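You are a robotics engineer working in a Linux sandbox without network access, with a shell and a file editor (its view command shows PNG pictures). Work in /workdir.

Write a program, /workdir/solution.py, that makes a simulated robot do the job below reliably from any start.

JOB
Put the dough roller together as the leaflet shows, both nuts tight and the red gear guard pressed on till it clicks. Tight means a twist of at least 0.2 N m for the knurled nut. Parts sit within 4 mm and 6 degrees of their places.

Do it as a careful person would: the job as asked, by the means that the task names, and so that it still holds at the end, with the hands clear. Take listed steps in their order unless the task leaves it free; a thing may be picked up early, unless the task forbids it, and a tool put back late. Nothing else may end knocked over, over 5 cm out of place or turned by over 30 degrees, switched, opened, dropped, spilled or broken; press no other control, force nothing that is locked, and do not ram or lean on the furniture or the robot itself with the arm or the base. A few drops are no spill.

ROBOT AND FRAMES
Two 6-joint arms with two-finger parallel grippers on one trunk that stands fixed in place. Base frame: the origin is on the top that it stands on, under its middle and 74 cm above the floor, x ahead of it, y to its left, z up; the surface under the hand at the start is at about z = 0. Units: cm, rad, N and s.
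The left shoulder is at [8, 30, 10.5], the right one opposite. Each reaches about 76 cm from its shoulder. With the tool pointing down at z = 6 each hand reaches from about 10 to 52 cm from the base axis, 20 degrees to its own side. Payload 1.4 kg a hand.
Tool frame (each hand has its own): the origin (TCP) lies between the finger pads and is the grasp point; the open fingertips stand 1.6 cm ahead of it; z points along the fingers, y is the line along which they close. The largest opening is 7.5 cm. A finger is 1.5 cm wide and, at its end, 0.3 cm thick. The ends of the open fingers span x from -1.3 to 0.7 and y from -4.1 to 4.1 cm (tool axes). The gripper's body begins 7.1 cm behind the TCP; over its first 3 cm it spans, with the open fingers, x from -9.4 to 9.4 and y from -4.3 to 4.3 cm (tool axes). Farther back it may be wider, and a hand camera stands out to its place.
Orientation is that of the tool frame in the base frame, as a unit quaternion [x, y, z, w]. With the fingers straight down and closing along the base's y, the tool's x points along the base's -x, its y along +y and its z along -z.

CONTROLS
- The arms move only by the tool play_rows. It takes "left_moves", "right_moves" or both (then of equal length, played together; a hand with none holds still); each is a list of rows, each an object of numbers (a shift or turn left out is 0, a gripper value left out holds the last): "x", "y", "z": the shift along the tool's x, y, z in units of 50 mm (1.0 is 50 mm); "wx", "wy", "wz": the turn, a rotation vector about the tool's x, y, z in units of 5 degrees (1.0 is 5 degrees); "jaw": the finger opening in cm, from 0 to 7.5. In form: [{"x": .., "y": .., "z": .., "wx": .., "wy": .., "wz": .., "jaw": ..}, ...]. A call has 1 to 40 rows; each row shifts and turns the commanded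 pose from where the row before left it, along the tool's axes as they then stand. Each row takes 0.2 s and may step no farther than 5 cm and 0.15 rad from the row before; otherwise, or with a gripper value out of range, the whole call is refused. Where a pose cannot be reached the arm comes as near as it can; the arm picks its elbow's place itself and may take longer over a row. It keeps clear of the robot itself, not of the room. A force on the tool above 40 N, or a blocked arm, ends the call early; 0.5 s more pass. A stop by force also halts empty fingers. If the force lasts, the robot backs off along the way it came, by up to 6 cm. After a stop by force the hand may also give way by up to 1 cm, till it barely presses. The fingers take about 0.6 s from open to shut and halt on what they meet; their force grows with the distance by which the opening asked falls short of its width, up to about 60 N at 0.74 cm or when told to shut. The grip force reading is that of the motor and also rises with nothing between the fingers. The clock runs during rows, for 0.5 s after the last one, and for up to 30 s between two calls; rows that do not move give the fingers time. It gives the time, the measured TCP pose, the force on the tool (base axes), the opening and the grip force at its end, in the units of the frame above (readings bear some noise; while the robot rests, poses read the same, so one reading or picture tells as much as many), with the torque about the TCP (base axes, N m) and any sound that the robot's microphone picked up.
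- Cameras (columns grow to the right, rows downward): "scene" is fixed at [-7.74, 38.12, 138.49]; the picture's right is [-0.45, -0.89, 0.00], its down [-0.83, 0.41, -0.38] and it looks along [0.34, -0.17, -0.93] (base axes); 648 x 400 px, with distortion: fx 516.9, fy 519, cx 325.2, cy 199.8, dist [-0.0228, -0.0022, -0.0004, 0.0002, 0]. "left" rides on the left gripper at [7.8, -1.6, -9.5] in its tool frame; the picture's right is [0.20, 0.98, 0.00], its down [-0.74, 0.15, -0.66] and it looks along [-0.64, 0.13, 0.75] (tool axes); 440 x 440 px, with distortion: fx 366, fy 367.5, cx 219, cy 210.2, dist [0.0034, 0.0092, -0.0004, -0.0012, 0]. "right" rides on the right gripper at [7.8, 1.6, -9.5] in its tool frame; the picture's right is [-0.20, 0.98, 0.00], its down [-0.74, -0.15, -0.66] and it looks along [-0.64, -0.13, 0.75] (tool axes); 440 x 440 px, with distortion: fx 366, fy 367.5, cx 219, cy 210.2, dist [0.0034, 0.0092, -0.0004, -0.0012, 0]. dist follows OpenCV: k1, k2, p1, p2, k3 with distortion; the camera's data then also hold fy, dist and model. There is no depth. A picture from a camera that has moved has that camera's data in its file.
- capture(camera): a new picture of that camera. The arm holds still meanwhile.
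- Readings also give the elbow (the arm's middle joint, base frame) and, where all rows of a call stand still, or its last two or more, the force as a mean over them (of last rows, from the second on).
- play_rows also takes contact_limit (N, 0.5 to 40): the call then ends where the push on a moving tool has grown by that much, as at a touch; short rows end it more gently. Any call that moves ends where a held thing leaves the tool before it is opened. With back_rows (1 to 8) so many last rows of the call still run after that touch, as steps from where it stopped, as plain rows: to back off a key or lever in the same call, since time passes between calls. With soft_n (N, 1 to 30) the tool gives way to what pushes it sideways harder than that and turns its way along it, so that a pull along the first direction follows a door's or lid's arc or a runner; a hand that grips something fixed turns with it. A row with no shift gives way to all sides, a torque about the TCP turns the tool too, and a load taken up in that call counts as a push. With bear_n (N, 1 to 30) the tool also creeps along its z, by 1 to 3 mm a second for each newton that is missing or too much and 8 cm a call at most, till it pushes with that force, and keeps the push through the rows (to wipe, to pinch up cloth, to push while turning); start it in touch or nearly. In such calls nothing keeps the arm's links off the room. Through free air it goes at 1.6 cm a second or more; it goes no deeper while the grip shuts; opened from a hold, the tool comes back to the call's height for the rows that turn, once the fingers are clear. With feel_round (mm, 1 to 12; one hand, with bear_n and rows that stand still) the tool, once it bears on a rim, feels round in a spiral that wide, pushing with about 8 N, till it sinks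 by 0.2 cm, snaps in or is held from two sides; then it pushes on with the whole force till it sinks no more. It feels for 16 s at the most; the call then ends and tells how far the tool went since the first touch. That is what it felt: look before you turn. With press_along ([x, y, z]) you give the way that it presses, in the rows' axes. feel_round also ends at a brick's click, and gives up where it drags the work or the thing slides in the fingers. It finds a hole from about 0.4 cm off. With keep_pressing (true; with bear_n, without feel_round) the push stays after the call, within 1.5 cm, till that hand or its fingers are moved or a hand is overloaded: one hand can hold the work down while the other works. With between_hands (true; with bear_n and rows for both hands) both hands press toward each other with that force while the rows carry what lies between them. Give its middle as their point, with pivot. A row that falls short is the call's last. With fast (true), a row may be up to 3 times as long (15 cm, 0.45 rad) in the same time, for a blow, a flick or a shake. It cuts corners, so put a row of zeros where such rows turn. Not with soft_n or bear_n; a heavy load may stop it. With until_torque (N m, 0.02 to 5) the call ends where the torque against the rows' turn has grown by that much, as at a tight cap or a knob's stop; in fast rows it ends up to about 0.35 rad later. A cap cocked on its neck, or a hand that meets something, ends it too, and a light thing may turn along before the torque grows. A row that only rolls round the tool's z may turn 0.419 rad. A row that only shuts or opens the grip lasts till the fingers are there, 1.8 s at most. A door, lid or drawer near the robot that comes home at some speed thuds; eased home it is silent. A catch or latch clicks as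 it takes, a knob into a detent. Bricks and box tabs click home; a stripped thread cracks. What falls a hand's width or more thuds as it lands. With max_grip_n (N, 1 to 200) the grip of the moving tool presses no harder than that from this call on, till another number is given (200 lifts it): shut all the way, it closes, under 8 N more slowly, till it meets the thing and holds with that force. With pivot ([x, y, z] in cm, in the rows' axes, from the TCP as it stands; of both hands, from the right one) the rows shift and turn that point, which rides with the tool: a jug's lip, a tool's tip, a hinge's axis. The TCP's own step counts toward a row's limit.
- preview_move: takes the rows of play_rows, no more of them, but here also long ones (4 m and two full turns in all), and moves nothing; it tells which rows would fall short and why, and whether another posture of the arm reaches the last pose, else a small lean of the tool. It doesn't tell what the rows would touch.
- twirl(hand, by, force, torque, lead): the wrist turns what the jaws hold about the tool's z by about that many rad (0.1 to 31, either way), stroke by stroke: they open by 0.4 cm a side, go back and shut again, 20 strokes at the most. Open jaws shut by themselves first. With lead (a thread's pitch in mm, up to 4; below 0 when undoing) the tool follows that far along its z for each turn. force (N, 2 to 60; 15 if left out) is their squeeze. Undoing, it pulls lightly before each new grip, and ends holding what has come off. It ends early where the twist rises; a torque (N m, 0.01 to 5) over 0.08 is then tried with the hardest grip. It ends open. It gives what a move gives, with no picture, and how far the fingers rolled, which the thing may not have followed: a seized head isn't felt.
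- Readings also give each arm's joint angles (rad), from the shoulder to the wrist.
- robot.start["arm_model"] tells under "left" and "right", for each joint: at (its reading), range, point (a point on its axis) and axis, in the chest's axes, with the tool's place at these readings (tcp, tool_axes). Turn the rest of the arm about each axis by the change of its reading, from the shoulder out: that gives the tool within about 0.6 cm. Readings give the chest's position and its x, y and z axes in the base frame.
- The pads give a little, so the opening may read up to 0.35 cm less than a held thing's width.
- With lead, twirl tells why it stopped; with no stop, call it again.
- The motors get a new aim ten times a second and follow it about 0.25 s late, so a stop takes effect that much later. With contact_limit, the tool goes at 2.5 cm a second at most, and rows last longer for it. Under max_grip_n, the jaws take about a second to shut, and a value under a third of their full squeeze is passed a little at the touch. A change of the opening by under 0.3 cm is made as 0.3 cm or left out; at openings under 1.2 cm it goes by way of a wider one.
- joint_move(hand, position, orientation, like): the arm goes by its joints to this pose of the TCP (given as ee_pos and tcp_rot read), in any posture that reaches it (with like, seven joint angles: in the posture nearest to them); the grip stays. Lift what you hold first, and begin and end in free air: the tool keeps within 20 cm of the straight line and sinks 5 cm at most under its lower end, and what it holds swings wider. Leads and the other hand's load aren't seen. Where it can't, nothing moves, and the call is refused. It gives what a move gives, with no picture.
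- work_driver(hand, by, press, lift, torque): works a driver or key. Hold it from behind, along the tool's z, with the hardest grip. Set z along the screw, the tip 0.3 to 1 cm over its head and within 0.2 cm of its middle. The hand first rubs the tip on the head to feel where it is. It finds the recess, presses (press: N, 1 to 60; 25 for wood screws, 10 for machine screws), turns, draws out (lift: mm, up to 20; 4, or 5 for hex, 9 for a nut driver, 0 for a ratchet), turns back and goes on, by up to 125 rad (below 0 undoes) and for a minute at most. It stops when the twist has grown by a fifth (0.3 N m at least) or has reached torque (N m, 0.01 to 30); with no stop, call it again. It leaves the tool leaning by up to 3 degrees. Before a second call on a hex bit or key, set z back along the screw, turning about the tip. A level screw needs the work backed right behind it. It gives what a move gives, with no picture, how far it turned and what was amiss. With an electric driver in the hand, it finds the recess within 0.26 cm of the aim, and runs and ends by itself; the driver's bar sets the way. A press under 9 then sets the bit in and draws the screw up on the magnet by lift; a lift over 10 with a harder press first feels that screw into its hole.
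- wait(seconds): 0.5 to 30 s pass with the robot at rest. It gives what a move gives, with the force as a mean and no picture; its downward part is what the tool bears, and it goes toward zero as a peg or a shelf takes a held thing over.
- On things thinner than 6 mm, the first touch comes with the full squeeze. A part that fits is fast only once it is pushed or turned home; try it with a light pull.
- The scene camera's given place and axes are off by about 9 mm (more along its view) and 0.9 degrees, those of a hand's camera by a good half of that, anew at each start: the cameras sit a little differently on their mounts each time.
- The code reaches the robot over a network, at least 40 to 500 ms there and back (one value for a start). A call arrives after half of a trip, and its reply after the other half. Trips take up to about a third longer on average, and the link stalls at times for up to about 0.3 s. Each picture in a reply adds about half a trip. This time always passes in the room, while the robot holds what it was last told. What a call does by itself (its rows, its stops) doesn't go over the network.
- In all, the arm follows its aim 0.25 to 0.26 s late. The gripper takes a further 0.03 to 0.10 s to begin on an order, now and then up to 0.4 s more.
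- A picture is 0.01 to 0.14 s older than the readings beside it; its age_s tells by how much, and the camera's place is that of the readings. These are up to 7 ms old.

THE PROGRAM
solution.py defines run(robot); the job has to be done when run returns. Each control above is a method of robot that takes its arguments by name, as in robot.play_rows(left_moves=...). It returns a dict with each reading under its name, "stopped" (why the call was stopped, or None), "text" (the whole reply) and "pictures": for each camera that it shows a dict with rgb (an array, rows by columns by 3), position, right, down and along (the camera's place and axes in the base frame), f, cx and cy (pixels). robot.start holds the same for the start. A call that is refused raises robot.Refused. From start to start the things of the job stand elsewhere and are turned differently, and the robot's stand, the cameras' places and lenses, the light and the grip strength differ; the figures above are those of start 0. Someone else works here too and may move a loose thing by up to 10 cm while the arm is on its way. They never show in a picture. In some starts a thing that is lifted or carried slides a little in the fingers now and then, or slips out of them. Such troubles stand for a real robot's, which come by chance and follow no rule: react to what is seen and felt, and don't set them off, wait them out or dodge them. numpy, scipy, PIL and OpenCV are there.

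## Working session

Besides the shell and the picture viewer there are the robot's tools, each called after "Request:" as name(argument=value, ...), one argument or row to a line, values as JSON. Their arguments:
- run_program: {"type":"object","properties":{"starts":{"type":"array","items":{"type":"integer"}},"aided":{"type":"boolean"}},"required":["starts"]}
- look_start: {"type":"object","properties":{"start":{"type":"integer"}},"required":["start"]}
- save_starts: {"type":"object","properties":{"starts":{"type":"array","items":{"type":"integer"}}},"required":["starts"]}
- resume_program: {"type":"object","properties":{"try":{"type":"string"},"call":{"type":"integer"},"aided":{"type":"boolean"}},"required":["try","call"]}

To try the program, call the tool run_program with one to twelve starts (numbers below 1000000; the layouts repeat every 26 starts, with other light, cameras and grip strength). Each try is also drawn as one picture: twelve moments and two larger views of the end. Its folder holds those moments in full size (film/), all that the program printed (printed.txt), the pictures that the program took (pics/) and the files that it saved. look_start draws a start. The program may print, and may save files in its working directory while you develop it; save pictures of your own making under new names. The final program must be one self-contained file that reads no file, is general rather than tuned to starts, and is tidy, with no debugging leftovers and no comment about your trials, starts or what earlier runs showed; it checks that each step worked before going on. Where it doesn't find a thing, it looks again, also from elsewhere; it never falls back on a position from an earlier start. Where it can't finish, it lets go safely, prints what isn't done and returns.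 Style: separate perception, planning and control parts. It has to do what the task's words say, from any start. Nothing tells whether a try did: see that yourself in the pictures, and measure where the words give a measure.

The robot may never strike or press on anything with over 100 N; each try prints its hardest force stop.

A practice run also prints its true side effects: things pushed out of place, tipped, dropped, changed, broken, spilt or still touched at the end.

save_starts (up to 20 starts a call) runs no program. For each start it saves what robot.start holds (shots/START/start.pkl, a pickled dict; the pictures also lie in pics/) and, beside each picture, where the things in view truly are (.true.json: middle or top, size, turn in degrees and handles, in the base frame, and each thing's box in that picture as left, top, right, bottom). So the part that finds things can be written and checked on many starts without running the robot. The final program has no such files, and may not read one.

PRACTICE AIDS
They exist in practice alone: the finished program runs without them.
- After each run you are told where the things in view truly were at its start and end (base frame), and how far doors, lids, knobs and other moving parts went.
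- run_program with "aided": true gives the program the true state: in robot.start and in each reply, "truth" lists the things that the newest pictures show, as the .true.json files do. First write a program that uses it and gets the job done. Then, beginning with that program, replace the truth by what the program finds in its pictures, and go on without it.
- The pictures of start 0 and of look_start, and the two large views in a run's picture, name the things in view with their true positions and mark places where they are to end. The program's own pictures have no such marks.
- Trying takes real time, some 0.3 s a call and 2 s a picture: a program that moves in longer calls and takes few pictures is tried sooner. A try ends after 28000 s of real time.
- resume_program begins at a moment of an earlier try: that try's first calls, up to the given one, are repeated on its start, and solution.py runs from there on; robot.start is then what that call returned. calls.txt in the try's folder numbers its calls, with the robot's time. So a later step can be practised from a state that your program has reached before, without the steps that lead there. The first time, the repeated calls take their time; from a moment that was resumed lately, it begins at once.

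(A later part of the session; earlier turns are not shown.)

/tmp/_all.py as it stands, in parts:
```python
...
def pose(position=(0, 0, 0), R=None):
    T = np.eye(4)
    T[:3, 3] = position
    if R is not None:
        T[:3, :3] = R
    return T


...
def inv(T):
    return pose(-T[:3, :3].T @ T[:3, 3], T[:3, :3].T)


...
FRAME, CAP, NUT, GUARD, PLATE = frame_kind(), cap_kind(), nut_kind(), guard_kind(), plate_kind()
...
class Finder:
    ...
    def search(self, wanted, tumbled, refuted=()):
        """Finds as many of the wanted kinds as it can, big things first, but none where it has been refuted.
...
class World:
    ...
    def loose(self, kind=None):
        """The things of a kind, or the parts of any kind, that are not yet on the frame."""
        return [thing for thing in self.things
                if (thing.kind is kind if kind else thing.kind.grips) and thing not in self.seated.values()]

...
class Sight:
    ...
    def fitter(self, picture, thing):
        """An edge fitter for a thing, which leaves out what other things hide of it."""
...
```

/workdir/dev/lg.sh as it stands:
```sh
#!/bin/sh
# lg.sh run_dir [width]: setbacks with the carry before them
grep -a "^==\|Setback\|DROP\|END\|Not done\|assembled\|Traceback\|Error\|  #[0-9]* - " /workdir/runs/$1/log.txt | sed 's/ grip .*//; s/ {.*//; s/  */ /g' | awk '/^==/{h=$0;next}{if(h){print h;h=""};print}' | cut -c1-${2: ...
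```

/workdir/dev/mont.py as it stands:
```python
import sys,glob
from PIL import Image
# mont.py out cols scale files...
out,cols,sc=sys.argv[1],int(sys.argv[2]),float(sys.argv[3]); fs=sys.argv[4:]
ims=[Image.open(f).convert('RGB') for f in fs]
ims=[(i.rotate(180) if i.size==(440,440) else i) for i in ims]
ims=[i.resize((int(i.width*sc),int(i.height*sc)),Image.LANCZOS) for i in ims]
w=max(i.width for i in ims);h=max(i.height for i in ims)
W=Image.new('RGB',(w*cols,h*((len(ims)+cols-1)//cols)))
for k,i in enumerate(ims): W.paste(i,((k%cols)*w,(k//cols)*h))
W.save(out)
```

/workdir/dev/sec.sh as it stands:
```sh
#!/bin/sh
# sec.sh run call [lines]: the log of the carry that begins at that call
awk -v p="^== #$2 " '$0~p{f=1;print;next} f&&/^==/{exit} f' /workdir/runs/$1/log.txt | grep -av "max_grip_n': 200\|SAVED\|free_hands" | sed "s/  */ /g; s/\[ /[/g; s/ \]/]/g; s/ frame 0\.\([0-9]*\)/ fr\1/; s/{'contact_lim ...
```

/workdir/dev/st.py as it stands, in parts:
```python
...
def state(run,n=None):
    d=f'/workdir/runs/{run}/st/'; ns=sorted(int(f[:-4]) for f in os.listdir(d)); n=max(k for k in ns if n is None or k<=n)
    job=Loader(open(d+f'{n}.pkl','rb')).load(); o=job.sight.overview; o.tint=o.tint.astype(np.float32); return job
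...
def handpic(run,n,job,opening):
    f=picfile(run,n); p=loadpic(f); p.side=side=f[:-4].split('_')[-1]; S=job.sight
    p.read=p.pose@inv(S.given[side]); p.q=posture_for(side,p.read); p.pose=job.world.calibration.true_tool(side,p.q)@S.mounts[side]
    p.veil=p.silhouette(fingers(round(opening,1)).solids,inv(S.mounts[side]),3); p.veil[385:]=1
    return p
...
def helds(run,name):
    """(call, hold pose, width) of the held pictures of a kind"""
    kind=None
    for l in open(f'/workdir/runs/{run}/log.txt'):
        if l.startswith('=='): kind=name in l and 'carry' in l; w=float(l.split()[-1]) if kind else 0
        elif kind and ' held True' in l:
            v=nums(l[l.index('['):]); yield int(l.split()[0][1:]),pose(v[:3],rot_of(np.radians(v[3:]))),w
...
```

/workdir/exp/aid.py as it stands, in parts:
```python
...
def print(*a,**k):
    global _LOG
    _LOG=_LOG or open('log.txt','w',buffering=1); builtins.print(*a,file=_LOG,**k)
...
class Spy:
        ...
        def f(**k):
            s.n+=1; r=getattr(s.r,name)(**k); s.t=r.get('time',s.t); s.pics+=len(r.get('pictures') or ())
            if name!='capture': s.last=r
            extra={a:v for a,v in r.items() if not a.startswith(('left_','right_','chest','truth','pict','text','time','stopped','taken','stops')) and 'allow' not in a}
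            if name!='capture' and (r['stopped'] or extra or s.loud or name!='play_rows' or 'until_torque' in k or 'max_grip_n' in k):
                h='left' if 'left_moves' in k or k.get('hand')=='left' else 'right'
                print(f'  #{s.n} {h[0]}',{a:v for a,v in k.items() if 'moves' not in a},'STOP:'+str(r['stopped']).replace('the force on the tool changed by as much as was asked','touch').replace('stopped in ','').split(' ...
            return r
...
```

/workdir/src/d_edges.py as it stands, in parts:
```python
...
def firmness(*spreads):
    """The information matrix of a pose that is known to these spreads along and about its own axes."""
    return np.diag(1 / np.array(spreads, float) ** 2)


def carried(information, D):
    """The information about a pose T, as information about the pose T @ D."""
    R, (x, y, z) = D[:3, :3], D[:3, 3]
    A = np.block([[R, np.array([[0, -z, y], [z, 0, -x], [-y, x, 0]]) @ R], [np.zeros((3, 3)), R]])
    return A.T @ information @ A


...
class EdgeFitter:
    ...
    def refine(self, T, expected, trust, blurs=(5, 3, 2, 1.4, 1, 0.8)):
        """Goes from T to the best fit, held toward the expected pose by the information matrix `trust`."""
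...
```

```bash
cd /workdir; dev/sec.sh 028_start10 538 60; echo; dev/sec.sh 028_start12 491 50; echo; dev/sec.sh 028_start14 548 50
```

```text
== #538 t1314 carry plate right cost 3.8 final from [39.1 -28.2 -0.2 -101.1 1.5] to [28.8 12.1 7.4 -78.4 0.] grip [5.6 -1.4 2.4 -116.4 116.4 20.5] 0.4
 #540 thing plate True 0.78/413 [39. -28.3 -0.2 -101.3 1.7]
 #544 felt miss [-0.32 0.01 -0.72] [0.2 0.4 -1.2]
 #545 held True 0.80/248 [-0.41 5.66 2.55 116.08 -116.49 -20.48]
 off z9.0 [0.06 -0.32 1.22] 1.1deg fr64/250 F [-1.3 -1. -1.2]
 off z9.0 [-0.03 0.19 -0.13] 0.2deg fr69/245 F [-2.9 -4.3 -1.4]
 #550 tap 
 off z7.4 [0.13 0.09 1.64] 1.1deg fr66/245 F [1.3 2.3 5.9]
 #552 tap 
 off z7.4 [-0.1 0.18 1.61] 0.9deg fr68/246 F [0.8 1.5 4.9]
 #554 tap 0.6
 off z7.4 [-0.18 0.17 1.68] 2.0deg fr64/246 F [-0.9 -3. 1.9]
 #556 tap 
 off z7.4 [-0.08 0.09 1.6] 1.1deg fr68/245 F [0.7 1.6 4.2]
 #558 tap 
 off z7.4 [-0.01 -0.18 1.31] 0.6deg fr69/256 F [0.5 0.3 1.1]
 #560 tap 0.6
 off z7.4 [-0.15 0.23 1.6] 1.4deg fr66/243 F [-1.6 -1.2 0.7]
 #562 tap 
 off z7.4 [-0.03 0.08 1.63] 0.8deg fr66/250 F [0.8 0.9 4.1]
 #564 tap 
 off z7.4 [-0.07 0.06 1.55] 0.3deg fr67/252 F [0.5 3.3 4.9]
 #566 tap 0.6
 off z7.4 [-0.17 0.04 1.76] 1.9deg fr65/251 F [-0.9 -1.4 0.8]
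 #568 tap 
 off z7.4 [0.04 0.12 1.58] 0.7deg fr68/242 F [0.8 2. 4.4]
 #570 tap 
 off z7.4 [-0.05 0.03 1.58] 0.6deg fr66/251 F [0.8 1.7 4.7]
 #572 tap 0.6
 off z7.4 [-0.18 0.16 1.67] 1.6deg fr64/250 F [-1.1 -1.7 -0.4]
 #574 tap 
 off z7.4 [-0.01 0. 1.64] 0.7deg fr67/249 F [0.4 1.3 2.4]
 #576 tap 
 off z7.4 [-0.04 -0.12 1.67] 0.7deg fr67/255 F [0.5 0.8 3.7]
 #578 felt miss [0.22 0.26 0.56] [-2.8 -6.2 -3.7]
Setback: the plate does not go in
 #579 felt miss [-0.05 0.11 -3.25] [-0.7 -2.9 -13.1]
 #584 r lim6 r6 touch [26.75, -4.82, 2.7] F [-0.3, 0.8, 0.1] M [0.0, 0.0, 0.0] o 0.31 
 #585 r lim6 r5 touch [26.93, -4.74, 2.63] F [-0.1, 1.1, 0.8] M [0.05, -0.01, -0.06] o 0.31 
 #586 r lim6 r4 touch [26.84, -4.64, 2.65] F [-0.6, 0.3, 0.4] M [0.08, 0.01, 0.04] o 0.31 
 #592 recognise plate True 0.57/667 [22. -8.5 0.4 43. 0.9] 

== #491 t1067 carry plate left cost 3.9 final from [57.7 20. 0.2 -104.8 1.2] to [38.6 7.5 7.4 -163.2 0.] grip [-5.6 -0.4 2.4 -116.4 116.4 20.5] 0.4
 #493 thing plate True 0.73/332 [57.7 19.7 0. -105.1 0.3]
 #497 felt miss [-0.23 -0.04 -0.39] [-6.2 0.7 -2.2]
 #498 held True 0.79/264 [0.62 -5.6 2.32 116.42 -116.42 -20.5]
 #500 held True 0.73/215 [0.79 -5.66 1.99 116.2 -115.62 -21.89]
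 off z9.0 [-0.17 -0.69 1.3] 1.9deg fr76/17 F [3.5 -0.1 0.2]
 #502 held True 0.74/192 [0.87 -5.68 1.79 115.71 -115.39 -22.82]
 off z9.0 [-0.15 -0.22 0.13] 0.8deg fr00/0 F [3.6 -1.3 1.8]
 #503 tap 
 #504 held True 0.76/208 [0.83 -5.71 1.68 116.08 -116.12 -24.13]
 off z7.4 [0.1 0.39 1.67] 1.1deg fr79/13 F [2.3 -0.5 5.2]
 #505 tap 
 #506 held True 0.76/198 [0.93 -5.71 1.62 115.97 -115.24 -24.21]
 off z7.4 [0.11 -0.19 1.77] 0.6deg fr00/0 F [2.3 -0.5 6.7]
 #507 tap 0.6
 off z7.4 [0.06 0.18 1.77] 1.1deg fr56/12 F [-2. 1.4 3.]
 #509 tap 
 off z7.4 [0.03 0.09 1.77] 0.5deg fr61/12 F [2.7 -0.8 6.6]
 #511 tap 
 off z7.4 [0.06 -0.04 1.78] 0.4deg fr00/0 F [0.5 -0.7 4.4]
 #513 tap 0.6
 off z7.4 [0.15 0.2 1.78] 1.1deg fr58/21 F [-1.1 0.7 1.5]
 #515 tap 
 off z7.4 [0.11 0.11 1.76] 0.5deg fr00/0 F [1.4 -1.1 5.4]
 #517 tap 
 off z7.4 [0.06 0.15 1.75] 0.4deg fr58/22 F [2. -0.1 4.5]
 #519 tap 0.6
 off z7.4 [-0.11 0.09 1.78] 1.2deg fr46/60 F [-1.7 2. 1.5]
 #521 tap 
 off z7.4 [-0.03 -0.03 1.77] 0.4deg fr00/0 F [2.3 -0.7 3.8]
 #523 tap 
 off z7.4 [-0.03 -0.02 1.77] 0.4deg fr00/0 F [1.8 -1.9 5.5]
 #525 tap 0.6
 off z7.4 [0.14 0.2 1.82] 1.2deg fr68/11 F [-0.9 0.4 1.9]
 #527 tap 
 off z7.4 [0.12 0.06 1.79] 0.4deg fr60/11 F [1.8 -0.5 4.5]
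 #529 tap 
 off z7.4 [-0.05 0.04 1.8] 0.5deg fr59/10 F [2.7 -1.7 5.6]
 #531 felt miss [-0.41 -0.77 0.26] [0.7 0.2 0.3]
Setback: the plate does not go in
 #534 held True 0.78/262 [0.79 -5.66 2. 116.35 -115.58 -22.]
 #536 l lim6 r4 touch [22.37, 1.22, 2.87] F [0.7, -1.2, 0.8] M [-0.02, 0.04, -0.02] o 0.31 
 #537 l lim6 r4 touch [22.36, 1.23, 2.87] F [0.0, -1.4, -0.3] M [0.03, 0.05, -0.01] o 0.31 
 #544 recognise plate True 0.63/700 [24.7 -4.1 0.5 -71.4 1.1] 

== #548 t1281 carry plate right cost 2.8 final from [43.3 -44.5 0.5 -58.3 3.8] to [32.2 -1.8 7.4 -61.8 0.] grip [-5.6 -0.2 2.4 -122. 122. 10.7] 0.4
 #550 thing plate True 0.78/406 [43.3 -44.3 0.7 -58.2 4.1]
 #554 felt miss [-0.13 0.14 -0.64] [-1.3 0.1 -2.1]
 #555 held True 0.81/270 [0.12 -5.6 2.25 123.59 -123.14 -8.84]
 off z9.0 [0.03 -0.18 1.58] 0.8deg fr82/130 F [-2.8 -5.5 -3.8]
 #559 held True 0.82/123 [0.74 -5.6 1.31 120.59 -119.88 -14.68]
 off z9.0 [-0.03 0.83 0.55] 6.1deg fr80/51 F [-2.4 -2.8 -2.3]
 #561 held True 0.79/136 [0.67 -5.46 1.42 121.37 -120.07 -14.44]
 off z9.0 [0.07 0.64 -0.21] 1.4deg fr68/37 F [1.6 3.6 1.7]
 off z9.0 [-0.01 0.57 -0.18] 1.3deg fr55/67 F [-2.8 -3.2 -2.2]
 #565 tap 
 off z7.4 [-0.05 0.49 1.07] 0.7deg fr00/0 F [-1.2 -0.1 1.4]
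 #567 tap 
 #568 held True 0.76/113 [0.47 -5.46 1.69 121.99 -121.01 -12.71]
 off z7.4 [0.41 -2.59 1.14] 6.1deg fr77/66 F [1. 1.6 0.7]
 #569 felt miss [1.02 0.88 0.42] [0.2 -0.6 -1.2]
 #570 held True 0.75/192 [0.23 -5.59 2.09 123.41 -122.31 -10.56]
 off z9.0 [0.6 -4.54 0.12] 12.0deg fr00/0 F [0.2 -0.6 -1.2]
 off z9.0 [-0.12 -0.23 0.47] 1.2deg fr76/108 F [2.6 3.5 0.9]
 #573 tap 0.6
 #574 held True 0.83/142 [0.28 -5.55 1.82 122.78 -122.76 -12.17]
 off z7.4 [-0.05 0.11 1.34] 1.4deg fr79/101 F [-0.7 -1.5 1.1]
 #575 tap 
 #576 held True 0.84/130 [0.4 -5.53 1.77 122.29 -121.54 -12.84]
 off z7.4 [-0.06 0.15 1.73] 1.4deg fr76/96 F [1.3 0.7 6.9]
 #577 tap 
 off z7.4 [0.04 -0.04 1.73] 1.6deg fr74/94 F [2.2 3.1 7.]
 #579 tap 0.6
 off z7.4 [-0.06 -0.01 1.72] 1.1deg fr73/97 F [-1.9 -1.2 1.6]
 #581 tap 
 off z7.4 [-0.1 0.04 1.74] 1.7deg fr77/96 F [0.6 1.5 3.1]
 #583 tap 
 off z7.4 [0.01 -0.08 1.73] 1.8deg fr80/101 F [0.2 1.2 4.7]
 #585 tap 0.6
 off z7.4 [0.1 -0.09 1.73] 1.1deg fr76/94 F [-1.2 -1.2 1.6]
 #587 tap 
 off z7.4 [-0.04 -0.01 1.75] 2.0deg fr75/96 F [1.6 1.7 5.8]
 #589 tap 
 off z7.4 [0.02 -0.05 1.75] 1.8deg fr75/111 F [-1. -0.5 2.2]
 #591 tap 0.6
 off z7.4 [-0. -0.1 1.73] 1.2deg fr77/95 F [-0.8 -1.9 0.4]
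 #593 tap 
 off z7.4 [-0.05 0. 1.75] 2.0deg fr80/108 F [2.6 4.5 6.5]
 #595 tap 
 off z7.4 [0.05 -0.01 1.77] 1.9deg fr76/93 F [-0.7 0.9 3.5]
Setback: the plate does not go in
 #600 held True 0.79/267 [0.18 -5.61 2.15 123.34 -122.72 -9.79]
 #602 r lim6 r6 touch [46.15, -12.85, 2.31] F [-0.2, -0.7, 0.1] M [-0.01, -0.02, -0.05] o 0.3 
 #603 r lim6 r5 touch [46.07, -12.87, 2.37] F [-1.6, 0.6, -1.0] M [-0.06, -0.03, 0.0] o 0.3 
 #609 recognise plate True 0.63/701 [41.7 -16.1 -0.1 -152.5 0.3] 
```

```bash
cd /workdir; ls runs/028_start10/ov | sort -n | tr '\n' ' ' | tail -c 400; python dev/mont.py /tmp/m.png 2 0.8 runs/028_start10/ov/545.jpg runs/028_start10/ov/575.jpg runs/028_start12/ov/528.jpg runs/028_start14/ov/594.jpg
```

```text
524.jpg 534.jpg 538.jpg 540.jpg 545.jpg 547.jpg 549.jpg 551.jpg 553.jpg 555.jpg 557.jpg 559.jpg 561.jpg 563.jpg 565.jpg 567.jpg 569.jpg 571.jpg 573.jpg 575.jpg 577.jpg 582.jpg 592.jpg 594.jpg 599.jpg 601.jpg 603.jpg 605.jpg 607.jpg 610.jpg 614.jpg 616.jpg 621.jpg 623.jpg 625.jpg 627.jpg 629.jpg 631.jpg 633.jpg 635.jpg 637.jpg 639.jpg 641.jpg 643.jpg 645.jpg 647.jpg 649.jpg 651.jpg 653.jpg 657.jpg 
```

View /tmp/m.png

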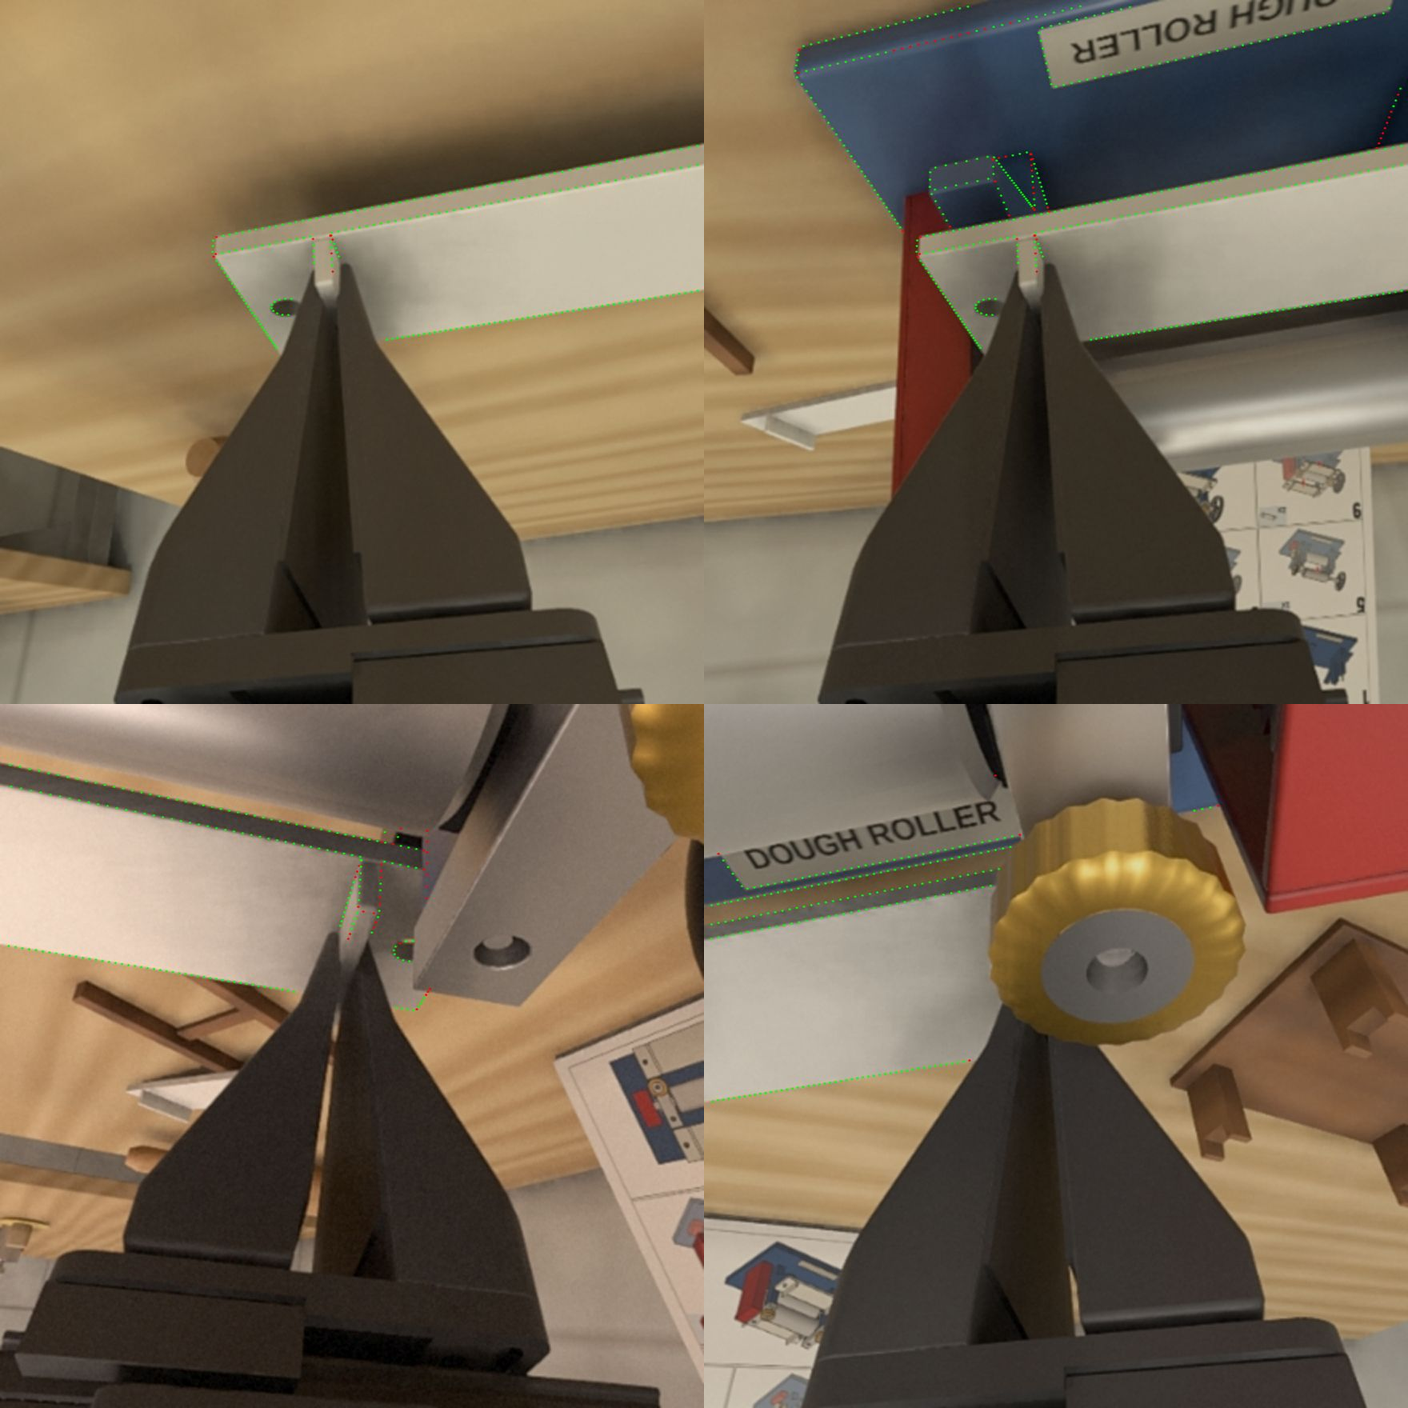

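```bash
cd /workdir; cat > dev/contacts.py <<'E'
import re,sys,glob,collections
out=collections.defaultdict(list)
for d in sorted(sum((glob.glob(f'/workdir/runs/{r}_*') for r in sys.argv[1:]),[])):
    kind=None; tap=False
    for l in open(d+'/log.txt'):
        if l.startswith('=='):
            m=re.search(r'carry (.*?) (left|right)',l); kind=m and m.group(1); cur=[]
            if kind: out[kind].append(cur)
        elif ' tap' in l: tap=True
        elif tap and 'off z' in l:
            v=[float(x) for x in re.findall(r'-?\d+\.?\d*',l[l.index('['):])]; cur.append('%.2f(%.0f)'%(v[2],v[-1])); tap=False
for k,v in out.items():
    print(k); print('  '+' | '.join(' '.join(c[:5]) for c in v if c))
E
python dev/contacts.py 028
```

```text
short bearing
  6.66(5) 6.69(6) 6.01(-0) | 6.21(1) | 6.20(1) | 6.53(6) 6.17(2) | 5.84(0) | 6.45(1) | 5.76(2) 0.42(4) | 6.63(5) 6.64(3) 6.13(-0) 0.55(6) 0.53(6) | 6.56(4) 6.14(1) | 6.57(4) 6.57(6) 6.14(0) | 6.63(6) 5.76(1) | 6.63(6) 6.10(1) | 5.85(0) | 6.38(1) | 6.60(5) 6.60(5) 5.77(-1) | 6.70(3) 6.70(0) 6.34(-2)
plain roll
  2.38(-1) 2.53(2) 2.02(-4) | 2.08(-4) 1.87(-4) | 2.02(-4) 1.75(-4) 0.47(6) 0.34(2) | 2.20(-3) -0.32(-5) 2.12(-4) | 1.94(-3) 1.80(-2) | 1.86(-2) 2.65(1) 2.10(-4) | 3.28(-4) 3.60(-5) 1.57(-4) 1.57(-4) 2.96(-4) | 2.18(-4) 1.93(-3)
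tall bearing
  4.23(5) 3.76(1) | 4.21(4) 3.73(1) | 3.77(1) | 3.83(2) | 4.24(8) 4.21(6) 3.39(1) | 4.28(5) 3.89(0) | 4.26(7) 4.23(6) 3.49(-1) | 3.55(0) | 4.25(3) 3.76(-0) | 4.22(4) 4.21(4) 4.23(-1) 4.19(3) 3.85(3) | 3.79(2) | 3.66(1) | 4.24(6) 3.76(0) | 4.27(3) 3.42(0) | 4.25(6) 4.20(6) 4.21(4) 3.88(1) | 3.70(0)
handwheel roll
  1.78(-4) | 2.71(2) 2.70(2) 1.79(-6) | 1.83(-5) | 1.94(-4) | 1.45(-5) | 1.83(-4) | 1.46(-1) | 1.68(-5)
cap
  1.95(1) | 2.70(3) 2.69(2) 2.75(-1) 2.70(3) 2.69(5) | 2.41(5) 2.43(3) 1.78(-2) | 2.15(3) 2.43(3) 1.75(-2) | 2.63(6) 1.66(1) | 1.51(0) | 2.31(1) 1.26(-1) | 2.63(6) 1.76(0) | 2.44(4) 2.43(4) 1.94(-4) | 1.95(-0) | 1.93(0) | 1.88(-1) | 1.73(-3) | 1.81(-1) | 2.55(4) 1.72(-1) | 1.52(-2)
plate
  1.64(6) 1.61(5) 1.68(2) 1.60(4) 1.31(1) | 0.52(1) | 1.61(7) 1.64(4) 1.67(1) 1.64(4) 1.59(5) | 1.28(7) 0.78(-1) | 0.59(-0) | 1.67(5) 1.77(7) 1.77(3) 1.77(7) 1.78(4) | 1.30(3) 1.17(1) 1.85(5) 1.30(3) 0.53(0) | 0.64(1) | 1.07(1) 1.14(1) 1.34(1) 1.73(7) 1.73(7) | 1.27(3) 0.42(1) | 0.55(-0) | 0.61(0) | 1.42(5) 0.42(2) | 0.67(0) 0.39(13) | 0.73(-1) | 1.56(6) 1.28(1) 0.80(-1) | 0.76(1) | 0.95(-1) 0.74(6) 0.78(4) 0.77(5) 0.74(9) | 0.34(1) | 0.39(-1)
nut
  0.68(4) 0.67(5) 0.05(-1) | -0.03(-1) | 0.86(8) 0.07(2) | 0.01(1) | 0.73(4) 0.73(4) -0.06(-1) | -0.04(-0) | 0.70(5) 0.68(4) 0.26(-1) | 0.74(4) 0.30(0) | 1.61(-1) 0.07(3) | 0.82(3) 0.48(1) | 0.83(7) 0.20(-1) | 0.64(2) 0.65(4) -0.13(-3) | 0.84(6) 0.04(3) | 0.80(8) 0.15(0) | 0.65(6) -0.02(3) | 0.01(3)
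guard
  0.03(0) 0.62(-0) -0.00(1) | -0.08(-0) 0.73(0) 0.03(0) -0.07(3) -0.07(3) | -0.25(-2) 0.41(-1) -0.08(1) | 0.15(-2) -0.18(-1) 1.16(-0) 0.08(-2) 0.57(-0) | 0.07(-1) 0.54(2) -0.46(2) -0.13(4) | -0.33(3) 0.68(1) 0.95(2) | 0.05(1) 0.54(0) 0.17(0) 0.00(-1) | 0.05(2) 0.08(2) 0.17(-1) 0.11(0) -0.13(1) | 0.16(3) -0.08(0) 0.11(-1) -0.09(1) 0.02(0) | 0.17(0) -0.07(-0) 0.45(-0) 0.29(1) | -0.41(-1) 0.52(0) 0.14(1) -0.21(2)
```

```bash
cd /workdir/dev; cat > t7.py <<'E'
from st import *
for run,first,ns in (('028_start12',498,(498,500,502,504,506,528,534)),('028_start14',555,(555,557,559,561,574,594,600)),('028_start8',None,()),):
    H={n:(T,w) for n,T,w in helds(run,'plate')}
    if not first: continue
    job=state(run,first); S=job.sight; w=job.world
    th=min(w.loose(PLATE),key=lambda t:0); base=H[first][0]
    for n in ns:
        p=handpic(run,n,job,0.3); mount=S.mounts[p.side]
        out=[]
        for T in (base,H[n][0]):
            th.pose=p.pose@inv(mount)@T
            f=S.fitter(p,th); L=inv(mount)@T
            a=f.refine(L,L,firmness(*[1e-5]*6),(0.8,))
            trust=carried(firmness(0.4,0.05,0.3,0.01,0.1,0.01),T)
            b=f.refine(L,L,trust,(3,2,1.4,1,0.8)); c=f.refine(L,L,trust,(1.4,1,0.8)); d=f.refine(L,L,carried(firmness(0.1,0.05,0.1,0.01,0.03,0.01),T),(3,2,1.4,1,0.8))
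            out.append('%.2f/%d -> %.2f %s | %.2f %s | %.2f %s'%(a.support,a.count,b.support,(mount@b.pose)[:3,3].round(2),c.support,(mount@c.pose)[:3,3].round(2),d.support,(mount@d.pose)[:3,3].round(2)))
        print(run[4:],n,out[0])
E
python t7.py; sed -n '/^class EdgeFitter/,$p' ../src/d_edges.py | head -120
```

```text
start12 498 0.77/269 -> 0.79 [ 0.69 -5.63  2.19] | 0.79 [ 0.69 -5.63  2.19] | 0.79 [ 0.67 -5.62  2.23]
start12 500 0.70/219 -> 0.73 [ 0.79 -5.66  2.  ] | 0.73 [ 0.79 -5.66  2.  ] | 0.73 [ 0.7  -5.63  2.16]
start12 502 0.58/204 -> 0.72 [ 0.8  -5.66  1.91] | 0.72 [ 0.8  -5.66  1.91] | 0.73 [ 0.67 -5.63  2.14]
start12 504 0.33/221 -> 0.75 [ 0.73 -5.68  1.85] | 0.75 [ 0.73 -5.68  1.85] | 0.74 [ 0.62 -5.65  2.04]
start12 506 0.45/212 -> 0.75 [ 0.8  -5.67  1.84] | 0.75 [ 0.8  -5.67  1.84] | 0.76 [ 0.65 -5.64  2.11]
start12 528 0.43/215 -> 0.75 [ 0.81 -5.67  1.82] | 0.75 [ 0.81 -5.67  1.82] | 0.74 [ 0.66 -5.64  2.09]
start12 534 0.77/269 -> 0.79 [ 0.7  -5.63  2.16] | 0.79 [ 0.7  -5.63  2.16] | 0.78 [ 0.67 -5.62  2.21]
start14 555 0.81/270 -> 0.81 [ 0.13 -5.6   2.24] | 0.81 [ 0.13 -5.6   2.24] | 0.81 [ 0.13 -5.6   2.24]
start14 557 0.79/185 -> 0.80 [ 0.22 -5.6   2.11] | 0.80 [ 0.22 -5.6   2.11] | 0.80 [ 0.18 -5.6   2.17]
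start14 559 0.73/133 -> 0.80 [ 0.71 -5.6   1.36] | 0.81 [ 0.51 -5.6   1.66] | 0.75 [ 0.16 -5.6   2.19]
start14 561 0.64/149 -> 0.77 [ 0.51 -5.49  1.68] | 0.77 [ 0.51 -5.49  1.68] | 0.67 [ 0.17 -5.58  2.19]
start14 574 0.34/147 -> 0.83 [ 0.24 -5.54  1.89] | 0.83 [ 0.24 -5.54  1.89] | 0.82 [ 0.13 -5.57  2.06]
start14 594 0.77/131 -> 0.83 [ 0.33 -5.6   1.88] | 0.83 [ 0.33 -5.6   1.88] | 0.81 [ 0.18 -5.61  2.13]
start14 600 0.78/270 -> 0.79 [ 0.15 -5.61  2.2 ] | 0.79 [ 0.15 -5.61  2.2 ] | 0.79 [ 0.14 -5.61  2.21]
class EdgeFitter:
    """Finds the pose of a shape, in the camera's axes, at which its edges lie on those of a picture."""

    def __init__(self, picture, shape, screens=(), keep=None):
        self.picture, self.shape, self.screens, self.keep = picture, shape, screens, keep

    def in_view(self, T):
        index = self.shape.seen_from(inv(T)[:3, 3])
        points = apply(T, self.shape.points[index])
        index = index[(points[:, 2] > 2) & self.picture.shows(self.picture.pixels(points))]
        for screen, place in self.screens:
            local = inv(place)
            index = index[~screen.hides(local[:3, 3], apply(local @ T, self.shape.points[index]), 0.1)]
        return self.keep(self, T, index) if self.keep else index

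    def layout(self, T, index):
        """The pixels of the edge points, and the directions across their edges."""
        points = apply(T, self.shape.points[index])
        pixels = self.picture.pixels(points)
        along = unit(self.picture.pixels(points + 0.01 * self.shape.tangents[index] @ T[:3, :3].T) - pixels)
        return pixels, along[:, ::-1] * [-1, 1]

    def offsets(self, pixels, across, blur):
        """For each edge point, how far off the picture's edge lies, and how sure that is."""
        picture, reach = self.picture, max(2.5, 2.5 * blur)
        steps = np.arange(-reach, reach + 0.01, 0.5 if blur < 3 else 1.0)
        probes = pixels[:, None] + steps[None, :, None] * across[:, None]
        gx, gy = sampled(picture.slope_x, probes), sampled(picture.slope_y, probes)
        nx, ny = across[:, None, :1], across[:, None, 1:]
        slope, skew = np.linalg.norm(gx * nx + gy * ny, axis=-1), np.linalg.norm(gy * nx - gx * ny, axis=-1)
        point, k = np.nonzero((slope[:, 1:-1] > slope[:, :-2]) & (slope[:, 1:-1] >= slope[:, 2:]))
        before, peak, after = slope[point, k], slope[point, k + 1], slope[point, k + 2]
        at = steps[k + 1] + (steps[1] - steps[0]) * (before - after) / np.minimum(2 * (before - 2 * peak + after), -1e-6)
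        found = pixels[point] + at[:, None] * across[point]
        weight = saturated(np.maximum(0, peak - 2 * skew[point, k + 1]) / sampled(picture.grain, probes)[point, k + 1])
        weight *= np.exp(-0.5 * (at / blur) ** 2) * picture.shows(found)
        if blur <= 2 and len(point):
            rival = cKDTree(pixels).query(found)[1]
            nearest = np.abs(((found - pixels[rival]) * across[rival]).sum(1))
            weight *= np.exp(-2 * np.maximum(0, np.abs(at) - nearest) ** 2)
        total = np.bincount(point, weight, len(pixels))
        return np.bincount(point, weight * at, len(pixels)) / (total + 1e-9), total / (total + 0.15)

    def jacobian(self, T, index, across):
        points = apply(T, self.shape.points[index])
        scaled = across * self.picture.focal / points[:, 2:]
        shift = np.c_[scaled, -(scaled * points[:, :2]).sum(1) / points[:, 2]] @ T[:3, :3]
        return np.c_[shift, np.cross(self.shape.points[index], shift)]

    def slide(self, T, reach):
        """T, turned about the camera so that the edges as a whole shift to their best place within reach."""
        index = self.in_view(T)
        if len(index) < 10:
            return T
        pixels, across = self.layout(T, index)
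        bins = np.round(np.arctan2(across[:, 1], across[:, 0]) / np.pi * 8).astype(int) % 8
        score = np.zeros((2 * reach + 1, 2 * reach + 1), np.float32)
        padded = [np.pad(edges, reach) for edges in self.picture.edge_maps]
        for (column, row), k in zip(np.round(pixels).astype(int), bins):
            score += padded[k][row:row + 2 * reach + 1, column:column + 2 * reach + 1]
        shift = np.array(np.unravel_index(score.argmax(), score.shape)[::-1]) - reach
        before, after = unit(self.picture.rays([pixels.mean(0), pixels.mean(0) + shift]))
        return pose(R=rot_of(np.cross(before, after))) @ T

    def refine(self, T, expected, trust, blurs=(5, 3, 2, 1.4, 1, 0.8)):
        """Goes from T to the best fit, held toward the expected pose by the information matrix `trust`."""
        fit = Fit(T)
        for blur in blurs:
            index = self.in_view(T)
            if len(index) < 10:
                return Fit(T)
            for _ in range(3):
                pixels, across = self.layout(T, index)
                offset, sure = self.offsets(pixels, across, blur)
                J = self.jacobian(T, index, across)
                weighted = J * (sure / blur ** 2 / 4)[:, None]
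                information = weighted.T @ J
                T = nudged(T, np.linalg.solve(information + trust, weighted.T @ offset + trust @ step_to(T, expected)))
            fit = Fit(T, sure.mean(), len(index), information)
        return fit


def finger_outline(fitter, T, index):
    """Of the fingers' edge points, those on the outline of their front part."""
    pixels, across = fitter.layout(T, index)
    eye, free = inv(T)[:3, 3], np.zeros(len(index), bool)
    for s in (-1, 1):
        free |= fitter.shape.cast(eye, fitter.picture.rays(pixels + s * across) @ T[:3, :3])[1] < 0
    return index[free & (pixels[:, 1] < 345) & (fitter.shape.points[index, 2] > -4.6)]


MOUNT_TRUST = firmness(0.3, 0.3, 0.6, 0.006, 0.006, 0.006)


def finger_fit(picture, given, opening):
    """The tool's pose in the axes of its own camera, from the fingers in a picture."""
    fitter = EdgeFitter(picture, fingers(round(opening, 2)), keep=finger_outline)
    weak = carried(MOUNT_TRUST, inv(given)) / 4
    return fitter.refine(fitter.slide(inv(given), 22), inv(given), weak, (8, 5, 3, 2, 1.4, 1, 0.8))


def find_mount(given, fits):
    """The camera's true pose on the tool, from its given pose and several finger fits."""
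    total, pull = MOUNT_TRUST.copy(), np.zeros(6)
    for fit in fits:
        if fit.support > 0.6:
            information = carried(fit.information, inv(fit.pose))
            total += information
            pull += (information + MOUNT_TRUST / 4) @ step_to(given, inv(fit.pose))
    return nudged(given, np.linalg.solve(total, pull))
```

```bash
cd /workdir; for s in 7 8 10 11 12 14 19 20; do dev/lg.sh 028_start$s 150 | grep -a -B1 "guard" | sed "s/^/$s /"; done; python dev/taps.py guard 028 | head -12
```

```text
7 == #473 t1019 carry guard right cost 3.1 final from [ 8.1 -9.2 0.4 146.4 1.6] to [ 39.6 -15.4 1.4 9.8 0. ]
7 Setback: the guard does not go in
7 == #531 t1161 carry guard right cost 6.2 final from [ 41.9 -29.9 0. -130.9 0.7] to [ 39.6 -15.4 1.4 9.8 0. ]
7 Setback: the guard does not click
19 Setback: the fingers do not get round the nut
19 == #547 t1213 carry guard left cost 8.3 stop from [45.2 7.4 0.1 36.9 0.9] to [ 30. 38. 0. -51.2 0. ]
19 Setback: the fingers do not get round the guard
20 Setback: the tall bearing is not where it was
20 == #517 t1273 carry guard left cost 5.9 final from [ 18.9 3.4 0.1 -72.5 0.2] to [ 29.3 -10.7 1.4 9.4 0. ]
20 Setback: the guard does not click
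20 == #556 t1360 carry guard right cost 3.9 final from [ 38. -4.5 0.1 154.3 0.5] to [ 29.3 -10.7 1.4 9.4 0. ]
20 Setback: the guard is not where the hand expects it
028_start10 #498 w 2.5 at [ 0.   1.2 12.6] pitch  30 taps 3 frame 0.75/25 last z -0.0 drift 0.0 
028_start11 #503 w 5.6 at [ 0.6  0.  11.4] pitch  20 taps 5 frame 0.71/350 last z -0.07 drift 0.12 
028_start12 #458 w 5.6 at [ 0.8  0.  12.1] pitch  10 taps 3 frame 0.69/412 last z -0.08 drift 0.0 
028_start14 #491 w 2.5 at [ 0.   2.1 12.6] pitch  10 taps 7 frame 0.79/76 last z 0.0 drift 0.04 
028_start19 #577 w 5.6 at [ 0.   0.  11.3] pitch  10 taps 4 frame 0.68/157 last z -0.13 drift 0.0 
028_start20 #517 w 5.6 at [-0.   0.  10.5] pitch  30 taps 3 frame 0.82/38 last z 0.95 drift 0.0 the guard does not click
028_start20 #565 w 5.6 at [ 0.4  0.  12.1] pitch  10 taps 4 frame 0.63/86 last z 0.0 drift 0.0 
028_start7/ #473 w 5.6 at [ 0.   0.  11.3] pitch  10 taps 14 frame 0.00/0 last z -0.08 drift 2.07 the guard does not go in
028_start7/ #531 w 2.5 at [ 0.   1.7 12.6] pitch  10 taps 28 frame 0.00/0 last z 0.1 drift 0.17 the guard does not click
028_start7/ #653 w 5.6 at [0.  0.  9.7] pitch  10 taps 4 frame 0.64/167 last z 0.29 drift 0.0 
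028_start8/ #503 w 5.6 at [ 0.   0.  11.3] pitch  10 taps 4 frame 0.59/136 last z -0.21 drift 0.14 
short bearing 3 1 1 2 1 1 2 6 2 3 2 2 1 1 3 3
```

```bash
cd /workdir; dev/sec.sh 028_start20 517 32; echo; dev/sec.sh 028_start7 531 200 | tail -75 | head -62
```

```text
== #517 t1273 carry guard left cost 5.9 final from [18.9 3.4 0.1 -72.5 0.2] to [29.3 -10.7 1.4 9.4 0.] grip [-0. 0. 10.5 0. 150. 0.] 5.6
 #519 thing guard True 0.80/389 [19.4 2.7 -0.1 -71.9 1.4]
 #523 felt miss [0. 0.07 -0.48] [-0.6 0.8 -2.2]
 #524 held True 0.82/284 [5.85 -0.04 8.58 -0.37 -148.78 0.03]
 off z3.7 [0.05 -0.03 0.79] 0.4deg fr00/0 F [2. -4.6 1.6]
 off z3.7 [-0.09 0.13 -0.29] 0.4deg fr00/0 F [-3.8 8. -3.1]
 #529 tap 
 off z3.7 [0.5 -0.02 -0.33] 0.3deg fr00/0 F [4. -6.6 2.7]
 off z3.7 [-0.07 -0.1 -0.36] 0.2deg fr81/33 F [1. -0.4 -0.6]
 off z3.7 [-0.07 -0.1 -0.36] 0.2deg fr81/33 F [1. -0.4 -0.6]
 #534 tap 
 off z2.0 [-0.05 0.1 0.68] 0.3deg fr86/22 F [0.3 -1.9 1.2]
 off z2.0 [-0.12 0.35 0.14] 0.7deg fr79/37 F [0.9 -2.3 0.4]
 off z1.8 [0.22 0.34 0.39] 0.7deg fr78/42 F [0.9 -2.3 0.4]
 #539 tap 
 off z1.8 [0.29 -0.26 0.95] 1.4deg fr82/38 F [0.8 -2.1 2.3]
Setback: the guard does not click
 #543 felt miss [0.02 -0.13 -0.55] [3.8 -6.1 3.4]
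 #547 l lim6 r9 touch [38.17, -4.39, 10.55] F [0.7, -0.2, 0.6] M [0.05, 0.03, 0.0] o 5.52 
 #548 l lim6 r3 touch [38.16, -4.42, 10.55] F [-0.7, 0.3, -0.2] M [-0.02, -0.04, 0.03] o 5.52 
 #554 recognise guard True 0.74/647 [38. -4.4 0. 154.2 0.6] UNLIKE
 #556 recognise guard True 0.81/446 [38. -4.5 0.1 154.3 0.5] 

 off z3.7 [0.33 -0.18 0.18] 0.8deg fr68/82 F [-1.2 0.1 -2.2]
 off z3.7 [-0.22 -0.08 -0.47] 1.0deg fr67/71 F [1.7 1.4 0.6]
 #543 tap 
 off z3.7 [1.51 0.18 0.16] 2.8deg fr67/60 F [6.5 3.5 2.6]
 #545 tap 
 off z3.7 [1.46 0.03 -0.08] 2.7deg fr68/37 F [3. 1. 0.5]
 #547 tap 0.6
 off z3.7 [1.49 0.01 0.11] 3.1deg fr71/39 F [0.7 -0.2 -1.3]
 #549 tap 
 off z3.7 [1.43 -0.19 -0.09] 2.7deg fr48/37 F [3.2 0.5 1.1]
 #551 tap 
 off z3.7 [1.38 0.09 0.02] 2.7deg fr72/54 F [2.5 0.2 0.5]
 #553 tap 0.6
 off z3.7 [1.28 0.3 0.15] 3.1deg fr72/52 F [1.3 -0.2 -0.3]
 #555 tap 
 off z3.7 [1.36 0.16 0.03] 2.8deg fr72/28 F [6.6 3.1 1.6]
 #557 tap 
 off z3.7 [1.36 0.07 -0.01] 2.8deg fr68/24 F [3.1 1.1 0.3]
 #559 tap 0.6
 off z3.7 [1.38 -0.07 0.04] 3.2deg fr73/26 F [1.4 0.2 -0.1]
 #561 tap 
 off z3.7 [1.37 -0.02 -0.12] 3.1deg fr72/14 F [3.2 0.9 1.1]
 #563 tap 
 off z3.7 [1.36 -0.17 0.09] 3.1deg fr64/16 F [6.2 3.3 3.5]
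 #565 tap 0.6
 off z3.7 [0.43 0.31 0.] 2.1deg fr00/0 F [0.8 0.1 -0.7]
 off z3.7 [-0.18 0.39 -0.05] 1.1deg fr00/0 F [-4.7 -1.9 -3.1]
 off z3.7 [-0.17 0.38 -0.04] 1.1deg fr00/0 F [-4.7 -1.9 -3.1]
 off z3.7 [-0.12 0.27 0.02] 0.4deg fr71/42 F [-3.7 -1.4 -2.5]
 off z3.7 [-0.07 0.19 0.05] 0.3deg fr78/37 F [-1.2 0.2 -1.5]
 #574 tap 
 off z2.0 [0.05 0.11 0.41] 0.4deg fr70/37 F [1.8 1.5 -0.1]
 off z1.8 [0.4 0.11 0.66] 0.4deg fr70/43 F [1.8 1.5 -0.1]
 #577 tap 
 off z1.8 [0.25 0.13 0.51] 0.8deg fr00/0 F [1.7 0.7 3.8]
 #579 tap 
 off z1.8 [0.28 0.11 0.48] 0.8deg fr79/36 F [3. 1.5 8.5]
 #581 tap 
 off z1.8 [0.28 0.07 0.48] 0.9deg fr57/11 F [0.5 1.4 9.6]
 #589 press False [-0.43 -0.18 -0.36] [-2.4 -0.7 25.7]
 #590 tap 
 off z1.8 [0.24 0.01 0.44] 0.9deg fr75/22 F [0.6 0.4 8.3]
 #592 tap 
 off z1.8 [0.18 0.1 0.4] 0.8deg fr00/0 F [1.9 0.4 12.2]
 #594 tap 
 off z1.8 [0.18 0.03 0.39] 0.5deg fr00/0 F [0.9 0.7 14.1]
 #601 press False [-0.3 -0.12 -0.37] [-1.2 -0.9 26.7]
 #602 tap 
 off z1.8 [0.19 0.01 0.39] 0.7deg fr00/0 F [1.6 0.7 14.3]
 #604 tap 
 off z1.8 [0.18 0.03 0.34] 0.4deg fr00/0 F [2. 0.6 18.4]
 #606 tap 
 off z1.8 [0.19 0.01 0.31] 1.1deg fr00/0 F [0.4 0.6 18.3]
 #612 press False [-0.24 -0.12 -0.59] [-0.8 1. 28.6]
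 #613 tap 
 off z1.8 [0.17 0.02 0.31] 0.5deg fr00/0 F [0.4 -0.3 17.3]
 #615 tap 
 off z1.8 [0.16 0.01 0.31] 0.5deg fr00/0 F [0.7 0.6 19.7]
 #617 tap 
 off z1.8 [0.14 0.01 0.27] 0.6deg fr00/0 F [0.1 0.8 20.8]
 #623 press False [-0.24 0.02 -0.63] [-0.9 -1.5 33.4]
 #624 tap 
```

```bash
cd /workdir; grep -an "force on the tool\|40 N\|stopped" runs/028_start8/log.txt | head -5; n=$(grep -an "was stopped" runs/028_start8/log.txt | head -1 | cut -d: -f1); sed -n "$((n-14)),$((n+14))p" runs/028_start8/log.txt | cut -c1-230; ls runs/028_start8; head -c 600 runs/028_start8/calls.txt
```

```text
67:  #43 r {} STOP:row 4 (right hand): the force on the tool passed its limit at 40 N (the readings are from after the stop) [58.6, -8.76, 4.18] F [5.8, 2.3, 0.2] M [-0.02, 0.05, -0.02] o 4.21 
68:Setback: the right arm was stopped: stopped in row 4 (right hand): the force on the tool passed its limit at 40 N (the readings are from after the stop); the commanded pose is now the measured one
     off z4.5 [-0.03  0.1   6.6 ] 0.9deg frame 0.73/374 F [0.6 0.5 4.9]
  #30 tap 0.6
  #31 held True 0.66/237 [   0.56   -0.01    2.04  120.99 -120.99  -11.44]
     off z4.5 [-0.01  0.17  5.77] 0.4deg frame 0.73/371 F [ 0.5  1.  -0.9]
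  #32 r {'contact_limit': 8} STOP:row 16 (right hand): touch [9.61, 6.76, 7.65] F [0.2, 0.4, 0.4] M [-0.01, 0.0, 0.01] o 2.35 
  #34 held True 0.64/118 [   0.56   -0.01    2.04  120.99 -120.99  -11.44]
     off z4.5 [ 0.08  0.3  -0.12] 0.7deg frame 0.66/324 F [-0.3  1.5  2.5]
  #37 frame r 0.68/456 [17.9  5.1  0.1  4.9  0.2]
  #37 thing short bearing True 0.60/224 [10.9  4.7  4.6  5.5  1.3]
     off_seat [ 0.06  0.2  -0.07  1.02  0.37  0.53]
SAVED 37 t84 cpu 17
  #41 recognise short bearing True 0.62/497 [ 61.   -8.   -0.3 139.5   0.6] 
== #41 t95 carry short bearing right cost 6.6 final from [ 61.   -8.   -0.3 139.5   0.6] to [  25.1    5.6    4.5 -175.2    0. ] grip [  0.    1.9   2.6 110.4 110.4 -29.6] 2.4
  #43 r {} STOP:row 4 (right hand): the force on the tool passed its limit at 40 N (the readings are from after the stop) [58.6, -8.76, 4.18] F [5.8, 2.3, 0.2] M [-0.02, 0.05, -0.02] o 4.21 
Setback: the right arm was stopped: stopped in row 4 (right hand): the force on the tool passed its limit at 40 N (the readings are from after the stop); the commanded pose is now the measured one
  #43 free_hands
SAVED 45 t109 cpu 22
  #48 recognise short bearing True 0.65/468 [ 62.3  -6.7   0.7 139.    2.5] UNLIKE
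  #50 recognise short bearing True 0.62/422 [ 59.4  -8.6  -1.6 139.2   1.2] UNLIKE
  #52 recognise short bearing True 0.65/469 [ 61.2  -8.2  -1.2 139.6   0.9] 
== #52 t125 carry short bearing right cost 6.5 final from [ 61.2  -8.2  -1.2 -40.4   0.9] to [25.1  5.6  4.5  4.8  0. ] grip [   0.    -1.9    2.6 -110.4  110.4   29.6] 2.4
  #54 thing short bearing True 0.63/437 [ 61.4  -7.5  -0.7 -40.3   0.6]
  #57 r {'max_grip_n': 200}  [60.53, -7.49, 3.7] F [-10.4, -2.5, -0.7] M [0.01, -0.05, -0.01] o 2.35 
  #58 felt miss [-0.52 -0.17 -0.91] [-4.6 -2.1 -3.4]
  #59 held True 0.63/240 [   0.11   -0.      2.92  108.98 -110.96  -29.82]
  #61 held True 0.66/234 [   0.11   -0.      2.92  108.98 -110.96  -29.82]
     off z11.6 [-0.23  0.18  1.25] 0.8deg frame 0.70/307 F [ 1.1  1.1 -0.1]
  #63 held True 0.65/234 [   0.11   -0.      2.92  108.98 -110.96  -29.82]
     off z11.6 [ 0.05 -0.32 -0.03] 0.6deg frame 0.74/346 F [-1.4 -1.8 -2.2]
calls.txt
film
film.png
log.txt
ov
pics
printed.txt
solution.py
st
1 6.1 s play_rows
2 8.2 s play_rows
3 12.2 s play_rows
4 15.9 s play_rows
5 16.1 s capture
6 19.4 s capture
7 27.4 s play_rows
8 27.6 s capture
9 30.6 s play_rows
10 30.7 s capture
11 33.0 s play_rows
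12 33.2 s capture
13 36.5 s play_rows
14 36.6 s capture
15 39.7 s play_rows
16 39.9 s capture
17 41.3 s play_rows
18 43.1 s play_rows
19 44.4 s play_rows
20 46.3 s play_rows
21 46.4 s capture
22 53.7 s play_rows
23 53.9 s capture
24 55.2 s play_rows
25 55.4 s capture
26 60.5 s play_rows
27 60.6 s capture
28 65.6 s play_rows
29 65.7 s capture
30 74.6 s play_rows
31 74.8 s capture
32 79.4 s play_ro
```

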